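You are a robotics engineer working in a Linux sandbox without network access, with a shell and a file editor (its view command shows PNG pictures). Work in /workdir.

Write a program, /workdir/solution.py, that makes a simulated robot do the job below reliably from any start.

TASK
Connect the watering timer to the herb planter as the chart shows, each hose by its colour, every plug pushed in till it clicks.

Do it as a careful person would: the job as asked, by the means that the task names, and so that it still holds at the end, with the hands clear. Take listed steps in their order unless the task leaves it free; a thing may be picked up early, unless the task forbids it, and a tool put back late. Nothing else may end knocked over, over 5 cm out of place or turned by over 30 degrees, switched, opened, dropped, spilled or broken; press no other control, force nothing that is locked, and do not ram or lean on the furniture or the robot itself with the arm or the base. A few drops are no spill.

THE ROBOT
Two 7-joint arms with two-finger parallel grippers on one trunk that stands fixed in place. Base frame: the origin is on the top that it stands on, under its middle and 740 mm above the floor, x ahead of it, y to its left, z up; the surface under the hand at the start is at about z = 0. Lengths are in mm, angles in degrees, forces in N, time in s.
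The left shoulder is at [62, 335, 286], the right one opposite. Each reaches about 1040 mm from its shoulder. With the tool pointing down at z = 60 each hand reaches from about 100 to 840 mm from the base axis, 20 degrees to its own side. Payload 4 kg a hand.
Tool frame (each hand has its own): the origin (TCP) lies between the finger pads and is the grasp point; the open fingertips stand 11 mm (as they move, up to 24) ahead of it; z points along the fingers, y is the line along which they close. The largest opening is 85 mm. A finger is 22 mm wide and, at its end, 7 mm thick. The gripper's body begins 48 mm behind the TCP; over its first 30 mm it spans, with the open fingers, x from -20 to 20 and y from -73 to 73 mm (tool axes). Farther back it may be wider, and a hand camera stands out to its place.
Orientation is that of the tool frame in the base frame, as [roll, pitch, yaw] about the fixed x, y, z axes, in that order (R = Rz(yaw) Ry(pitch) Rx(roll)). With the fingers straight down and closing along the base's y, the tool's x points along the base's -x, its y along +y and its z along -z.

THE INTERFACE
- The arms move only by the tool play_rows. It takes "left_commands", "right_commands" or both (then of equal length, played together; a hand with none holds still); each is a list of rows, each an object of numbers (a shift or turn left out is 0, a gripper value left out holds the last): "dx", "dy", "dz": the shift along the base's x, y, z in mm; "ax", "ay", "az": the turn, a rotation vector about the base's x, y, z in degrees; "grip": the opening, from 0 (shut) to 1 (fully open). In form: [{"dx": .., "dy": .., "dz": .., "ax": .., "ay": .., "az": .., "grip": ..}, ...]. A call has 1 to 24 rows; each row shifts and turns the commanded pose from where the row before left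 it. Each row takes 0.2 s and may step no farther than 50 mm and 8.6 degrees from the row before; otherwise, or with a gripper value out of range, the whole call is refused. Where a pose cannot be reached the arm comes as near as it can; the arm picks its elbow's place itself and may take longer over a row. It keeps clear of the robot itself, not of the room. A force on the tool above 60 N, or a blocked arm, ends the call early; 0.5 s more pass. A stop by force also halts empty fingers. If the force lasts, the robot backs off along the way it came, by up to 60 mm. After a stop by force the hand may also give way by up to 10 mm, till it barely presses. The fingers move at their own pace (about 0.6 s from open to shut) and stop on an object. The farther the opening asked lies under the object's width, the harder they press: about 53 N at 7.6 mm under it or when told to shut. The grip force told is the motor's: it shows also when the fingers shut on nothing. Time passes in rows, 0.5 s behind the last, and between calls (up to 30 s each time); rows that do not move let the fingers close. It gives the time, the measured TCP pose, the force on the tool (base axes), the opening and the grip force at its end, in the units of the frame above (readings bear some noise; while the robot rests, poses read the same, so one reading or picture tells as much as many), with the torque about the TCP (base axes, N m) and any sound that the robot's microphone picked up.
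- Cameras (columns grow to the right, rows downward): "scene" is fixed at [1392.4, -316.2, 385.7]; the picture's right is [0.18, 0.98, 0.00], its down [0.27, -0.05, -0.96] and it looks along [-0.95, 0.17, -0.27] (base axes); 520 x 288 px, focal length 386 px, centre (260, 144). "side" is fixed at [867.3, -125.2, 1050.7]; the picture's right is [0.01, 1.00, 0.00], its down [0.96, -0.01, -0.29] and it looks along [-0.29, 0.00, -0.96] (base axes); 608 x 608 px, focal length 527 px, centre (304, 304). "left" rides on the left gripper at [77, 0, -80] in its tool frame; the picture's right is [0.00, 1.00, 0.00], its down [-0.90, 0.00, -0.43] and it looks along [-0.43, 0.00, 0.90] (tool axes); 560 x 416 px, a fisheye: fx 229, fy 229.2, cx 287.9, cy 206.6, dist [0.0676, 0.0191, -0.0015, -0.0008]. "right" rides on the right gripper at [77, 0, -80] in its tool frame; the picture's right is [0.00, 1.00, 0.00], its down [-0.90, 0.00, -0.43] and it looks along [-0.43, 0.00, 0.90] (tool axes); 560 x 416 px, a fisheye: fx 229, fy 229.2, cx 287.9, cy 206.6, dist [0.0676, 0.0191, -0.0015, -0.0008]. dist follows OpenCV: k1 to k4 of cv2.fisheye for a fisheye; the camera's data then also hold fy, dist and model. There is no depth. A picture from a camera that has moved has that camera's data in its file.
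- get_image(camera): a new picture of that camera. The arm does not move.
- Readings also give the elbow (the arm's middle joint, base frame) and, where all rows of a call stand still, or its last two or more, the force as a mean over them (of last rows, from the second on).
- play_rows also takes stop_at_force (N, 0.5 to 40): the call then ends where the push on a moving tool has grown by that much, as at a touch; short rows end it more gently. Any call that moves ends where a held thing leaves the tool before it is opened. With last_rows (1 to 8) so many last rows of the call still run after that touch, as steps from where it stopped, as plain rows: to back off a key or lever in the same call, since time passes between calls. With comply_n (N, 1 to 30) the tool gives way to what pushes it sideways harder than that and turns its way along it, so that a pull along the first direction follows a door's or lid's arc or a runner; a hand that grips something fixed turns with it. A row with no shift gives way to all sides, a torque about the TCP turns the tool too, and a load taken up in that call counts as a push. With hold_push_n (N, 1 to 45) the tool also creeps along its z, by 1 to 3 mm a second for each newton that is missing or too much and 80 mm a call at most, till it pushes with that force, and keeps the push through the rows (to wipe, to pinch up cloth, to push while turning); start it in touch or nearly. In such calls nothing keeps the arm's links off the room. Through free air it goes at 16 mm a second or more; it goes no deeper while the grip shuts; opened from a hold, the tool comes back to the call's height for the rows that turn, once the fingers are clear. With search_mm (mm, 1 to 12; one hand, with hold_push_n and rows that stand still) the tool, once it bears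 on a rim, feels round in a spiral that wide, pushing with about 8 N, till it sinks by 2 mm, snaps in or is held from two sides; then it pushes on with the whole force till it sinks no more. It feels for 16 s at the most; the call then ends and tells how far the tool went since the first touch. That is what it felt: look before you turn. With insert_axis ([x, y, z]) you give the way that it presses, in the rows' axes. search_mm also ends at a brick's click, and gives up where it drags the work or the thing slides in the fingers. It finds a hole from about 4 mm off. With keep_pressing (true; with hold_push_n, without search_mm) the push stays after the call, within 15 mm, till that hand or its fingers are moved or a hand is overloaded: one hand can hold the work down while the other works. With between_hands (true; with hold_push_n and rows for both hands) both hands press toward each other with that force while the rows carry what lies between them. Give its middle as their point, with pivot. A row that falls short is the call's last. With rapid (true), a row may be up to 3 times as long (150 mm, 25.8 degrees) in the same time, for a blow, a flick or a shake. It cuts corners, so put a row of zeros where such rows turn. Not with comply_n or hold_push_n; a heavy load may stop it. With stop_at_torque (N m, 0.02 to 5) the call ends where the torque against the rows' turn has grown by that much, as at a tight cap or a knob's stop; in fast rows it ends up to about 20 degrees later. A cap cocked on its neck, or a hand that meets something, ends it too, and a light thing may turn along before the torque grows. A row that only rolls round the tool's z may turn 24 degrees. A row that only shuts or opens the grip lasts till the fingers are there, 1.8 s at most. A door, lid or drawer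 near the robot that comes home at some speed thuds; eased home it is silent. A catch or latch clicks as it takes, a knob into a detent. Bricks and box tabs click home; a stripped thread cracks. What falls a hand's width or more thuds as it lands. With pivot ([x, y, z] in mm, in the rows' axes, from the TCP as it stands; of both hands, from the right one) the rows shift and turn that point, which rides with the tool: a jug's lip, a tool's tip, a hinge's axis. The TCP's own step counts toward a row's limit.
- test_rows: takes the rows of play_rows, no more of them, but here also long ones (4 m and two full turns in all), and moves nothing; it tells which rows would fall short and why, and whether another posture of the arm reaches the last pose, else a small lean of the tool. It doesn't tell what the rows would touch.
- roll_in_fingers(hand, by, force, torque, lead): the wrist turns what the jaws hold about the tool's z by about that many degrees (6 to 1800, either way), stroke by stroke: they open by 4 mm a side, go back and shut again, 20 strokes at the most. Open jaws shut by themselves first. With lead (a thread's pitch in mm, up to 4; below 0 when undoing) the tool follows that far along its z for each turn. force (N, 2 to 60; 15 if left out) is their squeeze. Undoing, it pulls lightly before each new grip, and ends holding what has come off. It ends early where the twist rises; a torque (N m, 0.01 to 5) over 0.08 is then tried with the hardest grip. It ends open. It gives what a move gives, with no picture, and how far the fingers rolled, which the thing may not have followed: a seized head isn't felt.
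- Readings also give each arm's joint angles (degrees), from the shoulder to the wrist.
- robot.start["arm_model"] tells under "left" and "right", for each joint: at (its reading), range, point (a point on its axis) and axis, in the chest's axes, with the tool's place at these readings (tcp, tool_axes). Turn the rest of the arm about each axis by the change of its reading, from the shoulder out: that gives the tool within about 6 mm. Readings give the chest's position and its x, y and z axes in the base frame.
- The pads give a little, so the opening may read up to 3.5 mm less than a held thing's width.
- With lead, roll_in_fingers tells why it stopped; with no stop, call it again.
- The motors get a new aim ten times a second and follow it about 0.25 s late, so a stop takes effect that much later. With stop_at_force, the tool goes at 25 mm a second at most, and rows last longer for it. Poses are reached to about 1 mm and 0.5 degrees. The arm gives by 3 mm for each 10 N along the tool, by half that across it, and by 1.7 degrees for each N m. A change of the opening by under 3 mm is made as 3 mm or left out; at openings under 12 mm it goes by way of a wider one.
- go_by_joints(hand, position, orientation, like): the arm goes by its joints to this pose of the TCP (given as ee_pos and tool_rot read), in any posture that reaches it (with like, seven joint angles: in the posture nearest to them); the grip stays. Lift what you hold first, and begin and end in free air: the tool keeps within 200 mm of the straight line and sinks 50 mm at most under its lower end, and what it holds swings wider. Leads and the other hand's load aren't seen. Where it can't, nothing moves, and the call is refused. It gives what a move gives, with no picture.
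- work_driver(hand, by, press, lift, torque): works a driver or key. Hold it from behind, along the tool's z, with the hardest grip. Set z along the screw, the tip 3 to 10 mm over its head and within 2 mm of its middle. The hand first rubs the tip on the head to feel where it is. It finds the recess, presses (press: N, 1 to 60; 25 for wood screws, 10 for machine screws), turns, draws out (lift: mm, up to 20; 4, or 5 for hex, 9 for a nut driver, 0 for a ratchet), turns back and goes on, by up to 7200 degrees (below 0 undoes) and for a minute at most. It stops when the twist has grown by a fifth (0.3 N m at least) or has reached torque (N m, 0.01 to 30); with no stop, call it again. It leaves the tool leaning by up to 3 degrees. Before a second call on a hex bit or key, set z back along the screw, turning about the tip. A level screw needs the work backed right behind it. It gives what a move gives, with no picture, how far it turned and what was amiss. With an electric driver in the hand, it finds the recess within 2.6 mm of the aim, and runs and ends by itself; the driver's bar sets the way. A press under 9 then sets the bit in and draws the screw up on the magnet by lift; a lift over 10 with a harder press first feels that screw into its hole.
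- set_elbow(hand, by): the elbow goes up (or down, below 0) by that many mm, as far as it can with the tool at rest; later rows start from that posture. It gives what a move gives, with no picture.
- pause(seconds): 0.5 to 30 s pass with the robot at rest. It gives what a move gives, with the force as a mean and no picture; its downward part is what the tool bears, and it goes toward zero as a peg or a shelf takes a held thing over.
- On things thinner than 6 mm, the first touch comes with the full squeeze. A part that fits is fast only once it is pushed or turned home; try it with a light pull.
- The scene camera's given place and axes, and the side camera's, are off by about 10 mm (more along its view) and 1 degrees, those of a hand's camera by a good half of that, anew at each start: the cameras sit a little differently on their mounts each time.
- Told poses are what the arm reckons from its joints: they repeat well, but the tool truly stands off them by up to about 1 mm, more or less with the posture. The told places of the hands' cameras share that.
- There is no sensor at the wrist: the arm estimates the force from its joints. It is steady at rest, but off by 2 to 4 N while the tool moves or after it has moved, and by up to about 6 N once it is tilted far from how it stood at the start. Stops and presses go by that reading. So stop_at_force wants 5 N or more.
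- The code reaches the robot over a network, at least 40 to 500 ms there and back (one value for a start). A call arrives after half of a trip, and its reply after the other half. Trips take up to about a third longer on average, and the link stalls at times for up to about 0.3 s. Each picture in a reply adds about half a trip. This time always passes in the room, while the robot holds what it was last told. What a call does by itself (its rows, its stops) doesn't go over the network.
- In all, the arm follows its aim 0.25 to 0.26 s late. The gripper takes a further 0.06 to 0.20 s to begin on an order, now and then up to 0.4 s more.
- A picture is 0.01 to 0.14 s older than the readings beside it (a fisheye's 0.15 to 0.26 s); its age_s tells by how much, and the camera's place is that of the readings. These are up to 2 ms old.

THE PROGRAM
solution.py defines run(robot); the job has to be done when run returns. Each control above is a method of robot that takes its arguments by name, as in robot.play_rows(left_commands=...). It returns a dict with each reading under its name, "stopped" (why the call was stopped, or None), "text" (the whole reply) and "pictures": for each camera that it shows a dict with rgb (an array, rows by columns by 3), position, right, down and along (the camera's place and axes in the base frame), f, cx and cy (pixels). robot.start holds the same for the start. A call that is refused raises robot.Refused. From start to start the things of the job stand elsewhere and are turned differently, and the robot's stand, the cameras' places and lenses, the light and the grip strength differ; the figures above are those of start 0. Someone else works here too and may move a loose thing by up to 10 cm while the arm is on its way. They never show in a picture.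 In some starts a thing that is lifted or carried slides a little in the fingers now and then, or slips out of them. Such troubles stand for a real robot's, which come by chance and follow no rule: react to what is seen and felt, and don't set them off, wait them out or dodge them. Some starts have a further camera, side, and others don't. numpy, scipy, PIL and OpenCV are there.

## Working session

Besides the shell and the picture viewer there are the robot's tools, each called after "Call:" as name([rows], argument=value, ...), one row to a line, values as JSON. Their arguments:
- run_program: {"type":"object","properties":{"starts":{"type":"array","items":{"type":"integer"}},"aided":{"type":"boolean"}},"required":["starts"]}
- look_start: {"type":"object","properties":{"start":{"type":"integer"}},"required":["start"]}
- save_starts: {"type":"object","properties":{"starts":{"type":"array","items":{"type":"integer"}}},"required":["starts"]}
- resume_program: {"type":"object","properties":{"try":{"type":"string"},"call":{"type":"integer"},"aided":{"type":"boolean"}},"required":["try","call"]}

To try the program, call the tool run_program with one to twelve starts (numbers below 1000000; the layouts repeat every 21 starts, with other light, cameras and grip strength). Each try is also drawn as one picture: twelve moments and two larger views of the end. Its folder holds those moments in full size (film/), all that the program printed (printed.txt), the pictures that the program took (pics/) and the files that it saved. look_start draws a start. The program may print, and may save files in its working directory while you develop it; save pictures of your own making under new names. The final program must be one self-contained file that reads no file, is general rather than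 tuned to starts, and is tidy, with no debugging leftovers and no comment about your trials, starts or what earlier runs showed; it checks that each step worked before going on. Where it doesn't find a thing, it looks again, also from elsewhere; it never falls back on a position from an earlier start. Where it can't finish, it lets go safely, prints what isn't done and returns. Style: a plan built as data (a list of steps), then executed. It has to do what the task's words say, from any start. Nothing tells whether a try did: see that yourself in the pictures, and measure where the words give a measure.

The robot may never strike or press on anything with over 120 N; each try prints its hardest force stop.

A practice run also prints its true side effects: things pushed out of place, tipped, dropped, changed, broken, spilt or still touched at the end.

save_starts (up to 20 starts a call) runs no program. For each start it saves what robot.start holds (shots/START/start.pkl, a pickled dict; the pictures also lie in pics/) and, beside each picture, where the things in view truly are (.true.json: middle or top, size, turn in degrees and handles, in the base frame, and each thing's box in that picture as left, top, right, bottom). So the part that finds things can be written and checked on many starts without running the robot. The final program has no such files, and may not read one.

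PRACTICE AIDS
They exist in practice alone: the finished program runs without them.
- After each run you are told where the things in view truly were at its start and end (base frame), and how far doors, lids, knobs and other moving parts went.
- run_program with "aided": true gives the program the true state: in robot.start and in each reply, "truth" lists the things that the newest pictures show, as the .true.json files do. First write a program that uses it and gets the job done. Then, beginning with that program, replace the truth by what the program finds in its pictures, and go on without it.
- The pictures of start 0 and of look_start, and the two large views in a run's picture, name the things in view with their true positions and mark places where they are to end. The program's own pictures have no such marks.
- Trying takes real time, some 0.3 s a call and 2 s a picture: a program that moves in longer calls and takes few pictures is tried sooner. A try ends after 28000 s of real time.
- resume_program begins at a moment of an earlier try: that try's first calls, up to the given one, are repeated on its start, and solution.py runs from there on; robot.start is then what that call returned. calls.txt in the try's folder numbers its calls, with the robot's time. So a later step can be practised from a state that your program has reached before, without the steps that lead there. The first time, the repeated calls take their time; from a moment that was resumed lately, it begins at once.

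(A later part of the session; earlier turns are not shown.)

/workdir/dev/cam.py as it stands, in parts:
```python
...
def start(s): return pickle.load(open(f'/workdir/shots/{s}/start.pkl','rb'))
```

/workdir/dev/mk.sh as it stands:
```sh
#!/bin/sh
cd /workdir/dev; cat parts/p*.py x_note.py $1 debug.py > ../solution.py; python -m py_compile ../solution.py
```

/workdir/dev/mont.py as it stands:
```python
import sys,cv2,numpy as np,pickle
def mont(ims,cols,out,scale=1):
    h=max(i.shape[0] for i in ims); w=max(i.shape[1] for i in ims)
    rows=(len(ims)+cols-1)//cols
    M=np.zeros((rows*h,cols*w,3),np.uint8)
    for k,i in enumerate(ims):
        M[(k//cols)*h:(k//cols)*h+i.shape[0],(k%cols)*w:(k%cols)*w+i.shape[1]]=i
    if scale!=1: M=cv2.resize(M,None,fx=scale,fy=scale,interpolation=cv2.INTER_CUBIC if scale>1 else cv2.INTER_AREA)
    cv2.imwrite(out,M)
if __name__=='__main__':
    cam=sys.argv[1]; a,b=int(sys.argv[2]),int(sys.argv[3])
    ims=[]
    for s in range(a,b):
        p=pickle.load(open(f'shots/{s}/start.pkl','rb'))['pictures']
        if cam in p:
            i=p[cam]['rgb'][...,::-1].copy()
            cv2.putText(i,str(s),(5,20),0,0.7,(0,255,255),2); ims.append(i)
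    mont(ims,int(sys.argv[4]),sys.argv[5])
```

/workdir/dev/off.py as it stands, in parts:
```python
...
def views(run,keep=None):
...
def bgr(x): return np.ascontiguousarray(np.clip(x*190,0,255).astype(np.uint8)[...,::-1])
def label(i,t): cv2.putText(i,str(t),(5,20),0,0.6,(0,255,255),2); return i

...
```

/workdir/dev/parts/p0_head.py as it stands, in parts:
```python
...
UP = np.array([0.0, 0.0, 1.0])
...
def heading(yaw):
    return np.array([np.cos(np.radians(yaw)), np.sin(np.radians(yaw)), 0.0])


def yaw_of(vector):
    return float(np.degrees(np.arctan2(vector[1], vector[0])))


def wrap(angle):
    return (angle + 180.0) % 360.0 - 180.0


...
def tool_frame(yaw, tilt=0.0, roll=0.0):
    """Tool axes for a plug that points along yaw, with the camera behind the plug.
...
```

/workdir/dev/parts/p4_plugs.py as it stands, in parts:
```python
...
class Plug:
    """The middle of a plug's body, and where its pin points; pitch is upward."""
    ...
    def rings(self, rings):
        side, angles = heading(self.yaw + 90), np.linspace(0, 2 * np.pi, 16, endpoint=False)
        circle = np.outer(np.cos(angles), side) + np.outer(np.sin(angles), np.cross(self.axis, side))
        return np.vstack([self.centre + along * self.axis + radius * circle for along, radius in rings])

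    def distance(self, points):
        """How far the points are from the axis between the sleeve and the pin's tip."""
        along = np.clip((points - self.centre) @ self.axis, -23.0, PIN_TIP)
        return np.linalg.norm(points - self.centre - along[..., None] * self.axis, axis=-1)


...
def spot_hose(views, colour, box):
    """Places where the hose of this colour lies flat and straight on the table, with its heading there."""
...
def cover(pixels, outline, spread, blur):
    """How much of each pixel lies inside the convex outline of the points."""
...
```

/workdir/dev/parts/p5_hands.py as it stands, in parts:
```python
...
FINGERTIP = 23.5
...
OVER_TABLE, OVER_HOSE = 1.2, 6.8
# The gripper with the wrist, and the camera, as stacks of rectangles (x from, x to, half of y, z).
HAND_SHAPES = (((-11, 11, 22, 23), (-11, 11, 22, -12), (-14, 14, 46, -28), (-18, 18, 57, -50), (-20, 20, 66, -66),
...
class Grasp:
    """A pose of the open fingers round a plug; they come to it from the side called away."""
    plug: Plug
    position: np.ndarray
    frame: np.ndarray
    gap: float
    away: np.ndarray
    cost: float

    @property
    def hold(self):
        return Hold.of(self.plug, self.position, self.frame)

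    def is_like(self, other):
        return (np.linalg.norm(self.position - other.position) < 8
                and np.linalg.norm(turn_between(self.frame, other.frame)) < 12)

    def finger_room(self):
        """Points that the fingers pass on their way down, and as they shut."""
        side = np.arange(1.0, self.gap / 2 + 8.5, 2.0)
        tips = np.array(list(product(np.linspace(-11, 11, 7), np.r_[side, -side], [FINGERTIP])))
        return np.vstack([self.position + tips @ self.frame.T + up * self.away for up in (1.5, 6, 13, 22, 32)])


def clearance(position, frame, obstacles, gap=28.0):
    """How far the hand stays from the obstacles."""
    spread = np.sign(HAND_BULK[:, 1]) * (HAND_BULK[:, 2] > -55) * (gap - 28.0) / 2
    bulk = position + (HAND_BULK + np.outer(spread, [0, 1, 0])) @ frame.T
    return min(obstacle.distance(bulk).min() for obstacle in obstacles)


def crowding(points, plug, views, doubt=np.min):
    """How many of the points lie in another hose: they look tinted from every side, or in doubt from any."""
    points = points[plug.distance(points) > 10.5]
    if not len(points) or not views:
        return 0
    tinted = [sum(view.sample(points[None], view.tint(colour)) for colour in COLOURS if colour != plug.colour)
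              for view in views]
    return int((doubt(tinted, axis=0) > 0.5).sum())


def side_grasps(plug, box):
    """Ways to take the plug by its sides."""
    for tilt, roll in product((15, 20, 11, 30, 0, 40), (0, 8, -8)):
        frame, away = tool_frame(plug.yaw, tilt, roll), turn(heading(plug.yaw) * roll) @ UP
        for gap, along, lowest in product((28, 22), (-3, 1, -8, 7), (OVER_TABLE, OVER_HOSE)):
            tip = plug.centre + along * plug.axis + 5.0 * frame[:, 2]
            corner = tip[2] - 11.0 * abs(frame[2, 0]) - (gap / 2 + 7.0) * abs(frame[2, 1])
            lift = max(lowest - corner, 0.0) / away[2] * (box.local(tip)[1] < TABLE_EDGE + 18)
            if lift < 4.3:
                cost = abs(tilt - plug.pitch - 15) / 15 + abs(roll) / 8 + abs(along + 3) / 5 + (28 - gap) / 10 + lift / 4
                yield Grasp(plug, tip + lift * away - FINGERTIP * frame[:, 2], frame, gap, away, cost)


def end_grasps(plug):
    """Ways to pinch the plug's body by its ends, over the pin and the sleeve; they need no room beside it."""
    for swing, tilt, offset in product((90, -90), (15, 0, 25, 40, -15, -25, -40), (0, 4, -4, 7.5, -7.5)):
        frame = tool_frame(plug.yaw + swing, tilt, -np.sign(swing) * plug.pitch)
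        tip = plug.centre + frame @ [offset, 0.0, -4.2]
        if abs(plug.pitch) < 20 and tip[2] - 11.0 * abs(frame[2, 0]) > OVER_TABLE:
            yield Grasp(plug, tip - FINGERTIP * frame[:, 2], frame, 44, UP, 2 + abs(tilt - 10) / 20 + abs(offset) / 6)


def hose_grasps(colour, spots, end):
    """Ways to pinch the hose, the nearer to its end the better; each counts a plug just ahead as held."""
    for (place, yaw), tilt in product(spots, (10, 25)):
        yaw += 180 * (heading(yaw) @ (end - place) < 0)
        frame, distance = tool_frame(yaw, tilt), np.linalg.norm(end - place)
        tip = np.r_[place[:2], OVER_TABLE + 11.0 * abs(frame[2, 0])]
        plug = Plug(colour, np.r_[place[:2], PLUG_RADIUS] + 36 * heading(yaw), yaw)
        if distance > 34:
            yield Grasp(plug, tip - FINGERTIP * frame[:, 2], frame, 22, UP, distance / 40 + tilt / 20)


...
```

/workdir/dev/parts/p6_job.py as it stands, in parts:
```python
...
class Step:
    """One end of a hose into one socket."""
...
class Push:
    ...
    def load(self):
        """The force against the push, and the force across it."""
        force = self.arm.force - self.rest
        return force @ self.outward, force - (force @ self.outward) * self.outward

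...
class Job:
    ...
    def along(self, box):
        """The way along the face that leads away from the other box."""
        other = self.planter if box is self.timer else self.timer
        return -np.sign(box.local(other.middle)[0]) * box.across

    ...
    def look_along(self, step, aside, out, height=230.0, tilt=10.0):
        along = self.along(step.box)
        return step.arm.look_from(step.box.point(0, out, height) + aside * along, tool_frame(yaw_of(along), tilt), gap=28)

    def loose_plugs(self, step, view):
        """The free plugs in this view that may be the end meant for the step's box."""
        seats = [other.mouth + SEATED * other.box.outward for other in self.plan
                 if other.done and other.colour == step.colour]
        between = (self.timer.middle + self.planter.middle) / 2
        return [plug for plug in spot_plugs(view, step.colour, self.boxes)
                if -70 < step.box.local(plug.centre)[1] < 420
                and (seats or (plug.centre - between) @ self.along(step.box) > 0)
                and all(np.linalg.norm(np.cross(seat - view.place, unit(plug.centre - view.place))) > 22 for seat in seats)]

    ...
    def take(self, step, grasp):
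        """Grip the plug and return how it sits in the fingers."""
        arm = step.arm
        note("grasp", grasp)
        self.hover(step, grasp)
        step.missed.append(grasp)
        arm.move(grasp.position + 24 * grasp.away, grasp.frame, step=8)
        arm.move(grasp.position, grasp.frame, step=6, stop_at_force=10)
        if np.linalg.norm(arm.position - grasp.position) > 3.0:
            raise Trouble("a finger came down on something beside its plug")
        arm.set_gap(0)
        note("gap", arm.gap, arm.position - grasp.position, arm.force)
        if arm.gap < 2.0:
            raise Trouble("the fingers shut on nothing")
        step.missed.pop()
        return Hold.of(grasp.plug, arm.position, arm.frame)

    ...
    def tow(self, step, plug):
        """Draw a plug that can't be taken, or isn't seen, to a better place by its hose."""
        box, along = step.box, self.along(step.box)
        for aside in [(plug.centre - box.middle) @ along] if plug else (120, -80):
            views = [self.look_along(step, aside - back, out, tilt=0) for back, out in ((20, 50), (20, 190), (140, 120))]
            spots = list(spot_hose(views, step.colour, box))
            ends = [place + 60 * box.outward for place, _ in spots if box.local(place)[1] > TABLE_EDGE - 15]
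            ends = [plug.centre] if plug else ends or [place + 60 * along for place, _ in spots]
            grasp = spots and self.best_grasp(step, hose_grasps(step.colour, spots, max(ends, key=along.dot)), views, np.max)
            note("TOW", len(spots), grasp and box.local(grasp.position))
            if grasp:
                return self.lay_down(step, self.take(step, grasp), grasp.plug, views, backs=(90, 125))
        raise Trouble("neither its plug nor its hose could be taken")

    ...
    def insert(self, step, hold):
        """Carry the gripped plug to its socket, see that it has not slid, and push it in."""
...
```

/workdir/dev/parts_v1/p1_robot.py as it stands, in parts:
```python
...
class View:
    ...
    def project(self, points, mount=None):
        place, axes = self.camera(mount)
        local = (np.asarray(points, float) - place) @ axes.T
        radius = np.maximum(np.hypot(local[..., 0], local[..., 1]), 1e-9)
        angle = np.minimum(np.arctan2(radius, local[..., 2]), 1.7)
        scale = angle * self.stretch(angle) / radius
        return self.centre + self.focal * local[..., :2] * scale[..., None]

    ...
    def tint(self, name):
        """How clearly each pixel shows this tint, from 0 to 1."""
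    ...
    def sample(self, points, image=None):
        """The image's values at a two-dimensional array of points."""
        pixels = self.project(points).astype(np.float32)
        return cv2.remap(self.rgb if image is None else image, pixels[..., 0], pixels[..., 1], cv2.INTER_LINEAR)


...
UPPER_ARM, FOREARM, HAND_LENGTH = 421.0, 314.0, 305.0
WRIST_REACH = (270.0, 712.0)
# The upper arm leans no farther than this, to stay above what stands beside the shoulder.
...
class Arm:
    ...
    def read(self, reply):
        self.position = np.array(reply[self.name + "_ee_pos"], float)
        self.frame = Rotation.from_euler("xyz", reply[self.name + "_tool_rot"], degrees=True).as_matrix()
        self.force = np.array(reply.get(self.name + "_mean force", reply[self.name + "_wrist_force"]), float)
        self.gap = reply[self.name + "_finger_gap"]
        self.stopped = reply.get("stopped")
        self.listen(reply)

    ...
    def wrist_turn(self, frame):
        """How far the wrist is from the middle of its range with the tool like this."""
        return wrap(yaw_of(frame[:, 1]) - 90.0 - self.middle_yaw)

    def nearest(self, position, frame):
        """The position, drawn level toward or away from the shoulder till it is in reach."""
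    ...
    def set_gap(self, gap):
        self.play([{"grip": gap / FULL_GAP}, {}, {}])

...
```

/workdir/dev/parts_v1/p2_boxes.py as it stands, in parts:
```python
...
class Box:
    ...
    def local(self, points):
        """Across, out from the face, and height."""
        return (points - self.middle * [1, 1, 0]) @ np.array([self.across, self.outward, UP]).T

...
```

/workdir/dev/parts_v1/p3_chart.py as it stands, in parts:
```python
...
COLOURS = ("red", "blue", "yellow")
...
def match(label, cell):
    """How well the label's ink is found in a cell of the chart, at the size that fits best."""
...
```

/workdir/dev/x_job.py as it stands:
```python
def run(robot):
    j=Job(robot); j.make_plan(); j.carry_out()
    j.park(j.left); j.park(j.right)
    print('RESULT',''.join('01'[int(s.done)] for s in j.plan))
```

Call:
run_program(starts=[22,27], aided=true)

```text
start 22: the program ran to its end; ended at 670 s after 353 calls; force stops 0; side effects: none; picture: runs/021_start22/film.png
truly, at the start (base frame, mm): red hose middle [520.0, -208.0, 3.0]; red hose plug middle [738.0, -424.0, 8.0], turned -135.0 degrees; red hose plug middle [302.0, 7.0, 8.0], turned -135.0 degrees; blue hose middle [468.0, -115.0, 3.0]; blue hose plug middle [691.0, -326.0, 8.0], turned -133.0 degrees; blue hose plug middle [246.0, 96.0, 8.0], turned -133.0 degrees; yellow hose middle [455.0, -271.0, 3.0]; yellow hose plug middle [640.0, -515.0, 8.0], turned -143.0 degrees; yellow hose plug middle [270.0, -26.0, 8.0], turned -143.0 degrees; watering chart middle [331.0, -617.0, 133.0], turned 148.0 degrees
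truly, at the end (base frame, mm): red hose middle [522.0, -211.0, 3.0]; red hose plug middle [740.0, -425.0, 9.0], turned -134.0 degrees; red hose plug middle [306.0, 6.0, 8.0], turned -135.0 degrees; blue hose middle [467.0, -117.0, 3.0]; blue hose plug middle [691.0, -325.0, 9.0], turned -133.0 degrees; blue hose plug middle [246.0, 94.0, 8.0], turned -136.0 degrees; yellow hose middle [455.0, -269.0, 3.0]; yellow hose plug middle [639.0, -513.0, 9.0], turned -143.0 degrees; yellow hose plug middle [269.0, -27.0, 8.0], turned -140.0 degrees
RESULT 1 27.5 0 w 3 (left hand): the held thing left the tool; the commanded
RESULT h 1 t 15 0 b | 1.2 3N | 2.8 8N gap 31.2 | 31.2
RESULT h 1 t -15 0 r | 1.5 1N | 3.1 6N gap 31.2 | 31.2
RESULT h 1 t 0 5 b | 1.4 3N | 3.0 6N gap 30.7 | 30.7
RESULT h 1 t 25 0 y | 1.6 -0N | 2.9 3N gap 31.2 | 31.2
RESULT h 1 t 15 7 b | 1.4 3N | 2.8 4N gap 31.2 | 31.2
RESULT h 1 t 0 -5 y | 1.5 0N | 3.3 4N gap 31.2 | 31.2
RESULT h 1 t 15 -4 r | 1.3 1N | 2.7 3N gap 30.7 | 30.7
RESULT h -1 t 0 0 b | 1.3 8N | 3.2 5N gap 30.7 | 30.7
RESULT h -1 t 15 0 y | 1.3 6N | 2.6 8N gap 30.7 | 30.7
RESULT h -1 t -15 0 r | 1.6 5N | 2.9 9N gap 31.2 | 30.7
RESULT h -1 t 0 5 b | 1.2 6N | 2.9 11N gap 30.7 | 30.7
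RESULT h -1 t 25 0 y | 0.3 4N | 0.9 5N gap 31.7 | 31.2
RESULT h -1 t 15 7 b | 1.5 5N | 3.0 11N gap 31.2 | 31.2
RESULT h -1 t 0 -5 y | 1.7 3N | 3.1 6N gap 31.2 | 31.2
RESULT h -1 t 15 -4 r | 1.5 6N | 2.9 10N gap 31.2 | 31.2
RESULT 3 27.5 0 w 3 (left hand): the held thing left the tool; the commanded
RESULT h 3 t 0 4 y | 2.9 0N | 3.4 0N gap 30.7 | 30.7
RESULT h 3 t 15 7 b | 3.1 2N | 3.3 2N gap 31.2 | 31.2

start 27: the program ran to its end; ended at 697 s after 323 calls; force stops 0; side effects: none; picture: runs/021_start27/film.png
truly, at the start (base frame, mm): red hose middle [514.0, -208.0, 3.0]; red hose plug middle [744.0, -410.0, 8.0], turned -131.0 degrees; red hose plug middle [284.0, -5.0, 8.0], turned -131.0 degrees; blue hose middle [482.0, -98.0, 3.0]; blue hose plug middle [698.0, -316.0, 8.0], turned -135.0 degrees; blue hose plug middle [266.0, 119.0, 8.0], turned -135.0 degrees; yellow hose middle [408.0, -210.0, 3.0]; yellow hose plug middle [612.0, -438.0, 8.0], turned -138.0 degrees; yellow hose plug middle [204.0, 19.0, 8.0], turned -138.0 degrees; watering chart middle [294.0, -597.0, 133.0], turned 130.0 degrees
truly, at the end (base frame, mm): red hose middle [511.0, -203.0, 3.0]; red hose plug middle [739.0, -407.0, 9.0], turned -131.0 degrees; red hose plug middle [284.0, 3.0, 8.0], turned -131.0 degrees; blue hose middle [477.0, -99.0, 3.0]; blue hose plug middle [696.0, -313.0, 9.0], turned -134.0 degrees; blue hose plug middle [261.0, 117.0, 8.0], turned -137.0 degrees; yellow hose middle [405.0, -208.0, 3.0]; yellow hose plug middle [609.0, -436.0, 9.0], turned -138.0 degrees; yellow hose plug middle [198.0, 17.0, 8.0], turned -135.0 degrees
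RESULT h 1 t 0 0 r | 1.3 1N | 3.1 3N gap 31.2 | 31.2
RESULT h 1 t 15 0 b | 1.1 3N | 2.7 5N gap 30.9 | 30.9
RESULT h 1 t -15 0 r | 1.5 0N | 2.3 1N gap 31.2 | 31.2
RESULT h 1 t 0 5 b | 1.3 0N | 2.7 4N gap 30.9 | 30.9
RESULT h 1 t 25 0 y | 1.1 0N | 2.1 2N gap 31.2 | 31.2
RESULT h 1 t 15 7 r | 1.2 0N | 2.6 3N gap 31.2 | 31.2
RESULT h 1 t 0 -5 b | 1.3 2N | 3.1 5N gap 31.2 | 31.2
RESULT h 1 t 15 -4 y | 1.3 3N | 2.8 6N gap 30.9 | 30.9
RESULT h -1 t 0 0 r | 0.9 6N | 3.0 10N gap 30.9 | 30.9
RESULT h -1 t 15 0 b | 1.1 2N | 2.6 6N gap 31.2 | 31.2
RESULT h -1 t -15 0 r | 1.2 6N | 2.6 9N gap 30.9 | 30.9
RESULT -1 27.5 0 w 3 (left hand): the held thing left the tool; the commanded
RESULT h -1 t 25 0 y | 0.7 6N | 1.6 9N gap 31.2 | 31.2
RESULT h -1 t 15 7 r | 0.6 6N | 2.5 9N gap 30.9 | 30.9
RESULT h -1 t 0 -5 b | 1.2 7N | 2.7 11N gap 30.9 | 30.9
RESULT h -1 t 15 -4 y | 1.0 6N | 2.7 5N gap 30.9 | 30.9
RESULT 3 27.5 0 w 3 (left hand): the held thing left the tool; the commanded
RESULT h 3 t 0 4 b | 2.4 -1N | 2.8 -0N gap 30.9 | 30.9
RESULT h 3 t 15 7 y | 3.2 -1N | 3.4 -0N gap 30.9 | 30.9
```

```bash
cd /workdir/dev; python - <<'E'
p='parts/p5_hands.py'; s=open(p).read()
s=s.replace('''    away: np.ndarray
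    cost: float

    @property
    def hold''','''    away: np.ndarray
    cost: float
    shut: float = 0.0

    @property
    def hold''')
a=s.index('def end_grasps'); b=s.index('def hose_grasps')
s=s[:a]+'''def end_grasps(plug):
    """Ways to pinch the plug's body by its ends, resting on the pin and the sleeve; they need no room beside it."""
    for swing, tilt, offset in product((90, -90), (15, 25, 38, -15, -25, -38), (0, 4, -4, 7.5, -7.5)):
        frame = tool_frame(plug.yaw + swing, tilt, -np.sign(swing) * plug.pitch)
        tip = plug.centre + frame @ [offset, 0.0, -1.5]
        if abs(plug.pitch) < 20 and tip[2] - 11.0 * abs(frame[2, 0]) > OVER_TABLE:
            cost = 2 + abs(tilt - 10) / 20 + abs(offset) / 6
            yield Grasp(plug, tip - FINGERTIP * frame[:, 2], frame, 44, UP, cost, shut=27.5)


'''+s[b:]
a=s.index('def crowding'); b=s.index('def side_grasps')
s=s[:a]+'''def crowding(points, plug, views, doubt=np.min):
    """How many of the points lie in another hose or plug: they look tinted from every side, or in doubt from any."""
    points, tinted = points[plug.distance(points) > 10.5], []
    if not len(points) or not views:
        return 0
    for view in views:
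        own = cover(view.project(points), view.project(plug.rings(OWN_ROOM)), 0.0, 0.5)
        tinted.append(sum(view.sample(points[None], view.tint(colour))[0] * (1 - own * (colour == plug.colour))
                          for colour in COLOURS))
    return int((doubt(tinted, axis=0) > 0.5).sum())


'''+s[b:]
s=s.replace('''# The gripper with the wrist''','''# Rings round a plug and the start of its hose, within which its tint is its own.
OWN_ROOM = ((-62.0, 10.0), (15.0, 10.0), (32.0, 5.0))
# The gripper with the wrist''')
open(p,'w').write(s)
p='parts/p6_job.py'; s=open(p).read()
s=s.replace("        arm.set_gap(0)\n","        arm.set_gap(grasp.shut)\n").replace("        if arm.gap < 2.0:\n","        if arm.gap < grasp.shut + 2.0:\n")
open(p,'w').write(s)
E
cat >> off.py <<'E'
def note(*a): pass
TAG=['']
def offjob(run,done=0):
    import re
    class R: start=pickle.load(open('/workdir/shots/0/start.pkl','rb')); Refused=RuntimeError
    j=Job(R); N=open(f'/workdir/runs/{run}/notes.txt').read()
    B=re.findall(r'^\[\d+\] \[ *([-\d.]+) +([-\d.]+) +([-\d.]+) *\] ([-\d.]+) \[',N,re.M)[:2]
    for b,v in zip((j.planter,j.timer),B): b.middle,b.outward=np.array([float(x) for x in v[:3]]),heading(float(v[3]))
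    S=list(dict.fromkeys(re.findall(r'STEP the (\w+) hose into the (\w+) socket of the (\w+)',N)))
    j.plan=[Step(c,getattr(j,b),('left','middle','right').index(s),j.right if b=='timer' else j.left,done=i<done) for i,(c,s,b) in enumerate(S)]
    return j
def why(j,step,gs,V,doubt=np.min,n=14):
    obst=j.boxes+[o.bulk for o in j.plan if o.done]; R=[]
    for g in sorted(gs,key=lambda g:g.cost):
        R.append((step.box.local(g.position).round(),round(wrap(yaw_of(g.frame[:,1])-90-g.plug.yaw)),round(np.degrees(np.arcsin(-g.frame[2,0]))),
          'reach %.0f'%max(np.linalg.norm(step.arm.nearest(g.position+u*g.away,g.frame)-g.position-u*g.away) for u in(0,60)),'wr %.0f'%step.arm.wrist_turn(g.frame),'clear %.0f'%clearance(g.position,g.frame,obst,g.gap),'crowd',crowding(g.finger_room(),g.plug,V,doubt)))
    for r in R[:n]: print(*r)
E
cat > /tmp/t.py <<'E'
import sys; sys.path.insert(0,'/workdir/dev')
from off import *
j=offjob('019_start45',3); s=j.plan[3]
V=views('019_start45',lambda e:210<e['no']<222); print([v.no for v in V])
p=Plug('yellow',np.array([174.9,107.1,8]),137.4)
why(j,s,[g for g in end_grasps(p) if abs(g.hold.centre[0])<1],V[:2])
sp=list(spot_hose(V[-3:],'yellow',s.box)); why(j,s,[g for g in hose_grasps('yellow',sp,p.centre)][::2],V[-3:],np.max)
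ims=[label(bgr(v.rgb),v.no) for v in V[-3:]]
j=offjob('019_start44',1); s=j.plan[1]
V=views('019_start44',lambda e:139<e['no']<151); print([v.no for v in V])
p=Plug('red',np.array([499.3,-333.2,8]),-40.4)
sp=list(spot_hose(V[-3:],'red',s.box)); why(j,s,[g for g in hose_grasps('red',sp,p.centre)][::2],V[-3:],np.max,20)
mont(ims+[label(bgr(v.rgb),v.no) for v in V[-3:]],3,'/workdir/dev/a.png')
E
OMP_NUM_THREADS=1 python /tmp/t.py
```

```text
[211, 213, 215, 217, 219, 221]
[222.  25.  32.] 90 15 reach 29 wr 107 clear 14 crowd 0
[221.  13.  32.] -90 15 reach 0 wr -73 clear -25 crowd 0
[222.  30.  31.] 90 25 reach 27 wr 107 clear 15 crowd 0
[221.   8.  31.] -90 25 reach 0 wr -73 clear -28 crowd 0
[221.  13.  32.] 90 -15 reach 0 wr 107 clear -25 crowd 0
[222.  25.  32.] -90 -15 reach 29 wr -73 clear 14 crowd 0
[222.  34.  28.] 90 38 reach 7 wr 107 clear 17 crowd 0
[221.   4.  28.] -90 38 reach 0 wr -73 clear -29 crowd 0
[221.   8.  31.] 90 -25 reach 0 wr 107 clear -28 crowd 0
[222.  30.  31.] -90 -25 reach 27 wr -73 clear 15 crowd 0
[221.   4.  28.] 90 -38 reach 0 wr 107 clear -29 crowd 0
[222.  34.  28.] -90 -38 reach 7 wr -73 clear 16 crowd 0
[176.  20.  26.] 0 10 reach 0 wr 21 clear -42 crowd 1
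[153.  23.  26.] 0 10 reach 0 wr 24 clear -41 crowd 0
[148.  25.  26.] 0 10 reach 0 wr 26 clear -41 crowd 0
[142.  26.  26.] 0 10 reach 0 wr 26 clear -40 crowd 0
[129.  27.  26.] 0 10 reach 0 wr 21 clear -39 crowd 0
[104.  31.  26.] 0 10 reach 0 wr 35 clear -33 crowd 0
[90. 40. 26.] 0 10 reach 0 wr 48 clear -20 crowd 72
[46. 55. 26.] 0 10 reach 0 wr 33 clear -10 crowd 228
[23. 64. 26.] 0 10 reach 0 wr 33 clear -1 crowd 86
[19. 66. 26.] 0 10 reach 0 wr 32 clear 0 crowd 74
[10. 69. 26.] 0 10 reach 0 wr 36 clear 5 crowd 50
[-14.  80.  26.] 0 10 reach 0 wr 43 clear 18 crowd 5
[140, 142, 144, 146, 148, 150]
[66. 36. 26.] 0 10 reach 0 wr 130 clear -20 crowd 270
[75. 36. 26.] 0 10 reach 0 wr 133 clear -19 crowd 84
[93. 34. 26.] 0 10 reach 0 wr 133 clear -18 crowd 0
[109.  35.  26.] 0 10 reach 0 wr 128 clear 0 crowd 0
[126.  36.  26.] 0 10 reach 0 wr 127 clear -9 crowd 0
[142.  36.  26.] 0 10 reach 0 wr 137 clear -17 crowd 0
[149.  34.  26.] 0 10 reach 0 wr 142 clear -23 crowd 0
[155.  32.  26.] 0 10 reach 0 wr 142 clear -24 crowd 0
[162.  31.  26.] 0 10 reach 0 wr 141 clear -29 crowd 0
[175.  30.  26.] 0 10 reach 0 wr 134 clear -41 crowd 0
[200.  35.  26.] 0 10 reach 0 wr 108 clear -32 crowd 0
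[217.  42.  26.] 0 10 reach 0 wr 112 clear -26 crowd 0
[230.  44.  26.] 0 10 reach 0 wr 119 clear -24 crowd 0
[236.  46.  26.] 0 10 reach 0 wr 118 clear -23 crowd 0
[245.  47.  26.] 0 10 reach 0 wr 118 clear -21 crowd 0
[251.  49.  26.] 0 10 reach 0 wr 116 clear -19 crowd 0
```

View /workdir/dev/a.png

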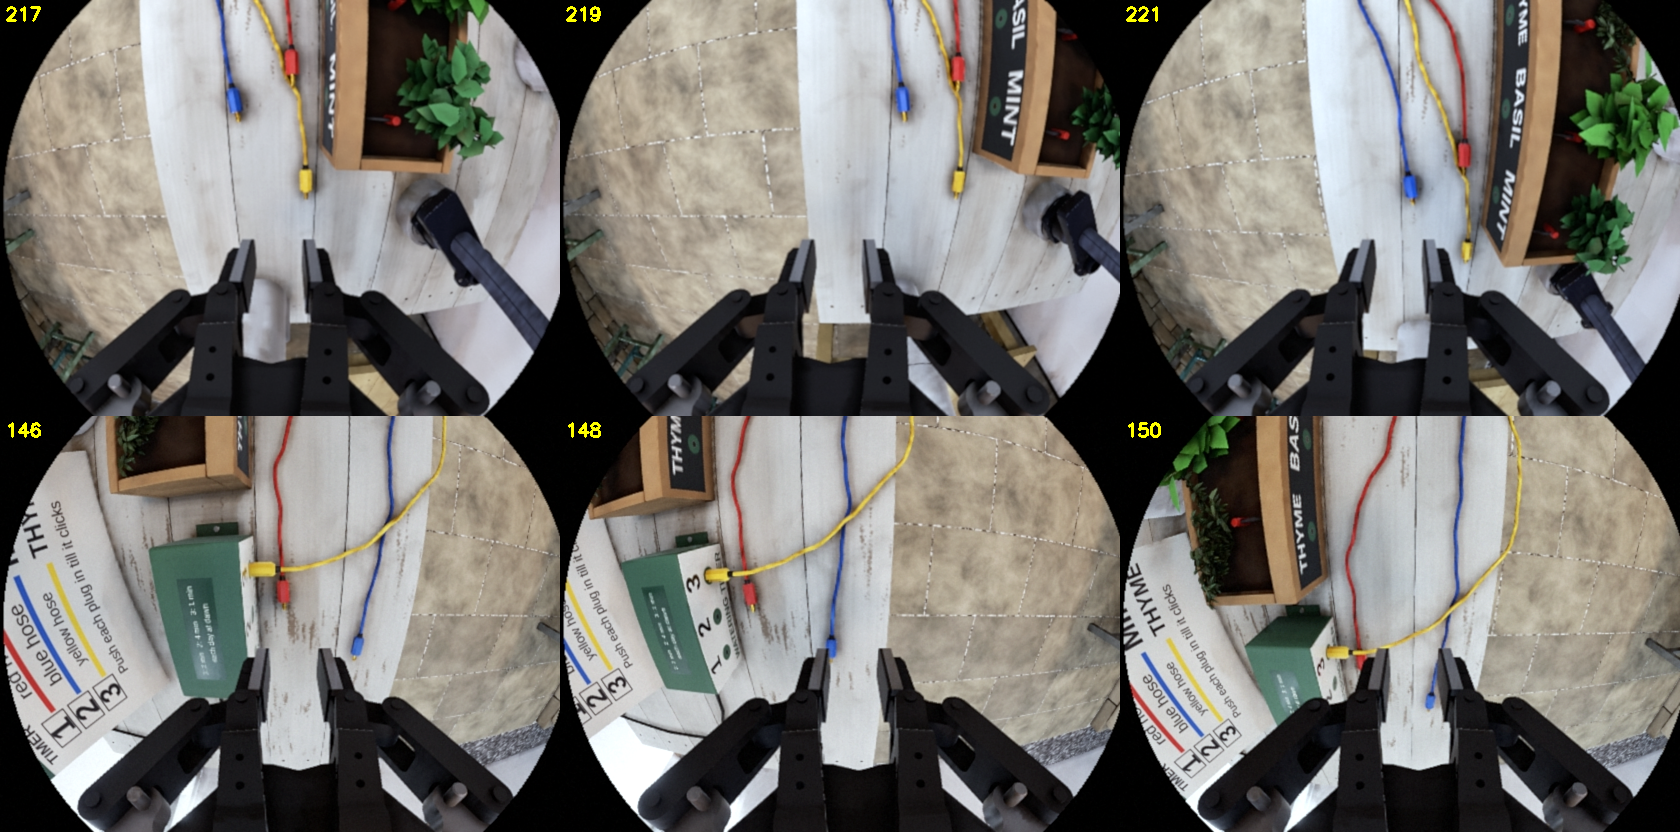

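```bash
cd /workdir/dev; python - <<'E'
p='parts/p1_robot.py'; s=open(p).read()
s=s.replace("WRIST_REACH = (270.0, 712.0)","WRIST_REACH = (254.0, 712.0)"); open(p,'w').write(s)
p='parts/p6_job.py'; s=open(p).read()
s=s.replace('''        between = (self.timer.middle + self.planter.middle) / 2
''','')
s=s.replace('''                and (seats or (plug.centre - between) @ self.along(step.box) > 0)
''','''                and (seats or (plug.centre - step.box.middle) @ self.along(step.box) > -260)
''')
s=s.replace('''        for aside in [(plug.centre - box.middle) @ along] if plug else (120, -80):
            views = [self.look_along(step, aside - back, out, tilt=0) for back, out in ((20, 50), (20, 190), (140, 120))]
''','''        aside = (plug.centre - box.middle) @ along if plug else 120.0
        for start in (aside, aside - 190):
            views = [self.look_along(step, start - back, out, tilt=0) for back, out in ((20, 50), (20, 190), (140, 120))]
''')
open(p,'w').write(s)
E
./mk.sh x_job.py
cat > sum.py <<'E'
"""sum.py RUNPREFIX: push statistics"""
import sys,glob,re
for d in sorted(glob.glob(f'/workdir/runs/{sys.argv[1]}_*')):
    N=open(d+'/notes.txt').read(); out=[]
    for blk in N.split('] hold ')[1:]:
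        slide=re.match(r'.*?\]\) (\S+) (\S+)',blk).groups()
        P=re.findall(r'push d (\S+) .*Fn (\S+)',blk.split('STEP')[0]); ent=sum(1 for a,b in P if b=='0.0' and float(a)<-1)
        out.append('%s/%s:%d,%.0fN%s'%(slide[0][:4],slide[1][:4],ent,max([float(b) for a,b in P] or [0]),'' if 'snap' in blk.split('STEP')[0] else '!'))
    print(d.split('_')[-1],*out,'| seat',max([float(x) for x in re.findall(r'seat (-?[\d.]+)',N)] or [9]),N.count('seat None'))
E
python sum.py 019
```

```text
start44 -3.6/16.1:1,27N -2.7/16.1:1,23N 2.08/17.2:2,30N -0.7/16.1:1,14N -1.0/16.1:1,26N | seat 0.0 0
start45 -0.9/16.0:1,18N 0.37/16.0:1,28N -0.3/16.8:1,21N 0.74/16.0:1,20N 1.65/16.0:2,24N 0.28/16.8:1,28N | seat 1.0 0
start49 0.66/17.2:1,17N -0.7/16.1:1,25N -0.6/16.8:1,16N 0.94/16.1:1,31N -0.1/17.2:1,24N 0.49/17.2:1,27N | seat 1.0 0
start52 0.52/16.1:1,28N -0.8/16.1:1,17N 0.90/16.1:1,18N 0.02/17.2:1,20N -1.4/16.1:1,25N -0.5/17.2:1,15N | seat 1.5 0
start54 0.05/16.9:1,25N -0.3/16.1:1,27N -0.1/16.1:1,24N -1.0/16.1:1,18N -0.0/16.4:1,18N -1.5/16.1:1,34N | seat 0.0 0
start58 -1.2/16.0:1,23N -0.8/16.0:1,29N -1.9/16.0:1,21N -0.1/16.0:1,26N -0.4/16.8:1,20N -0.4/17.2:1,18N | seat 0.5 0
```

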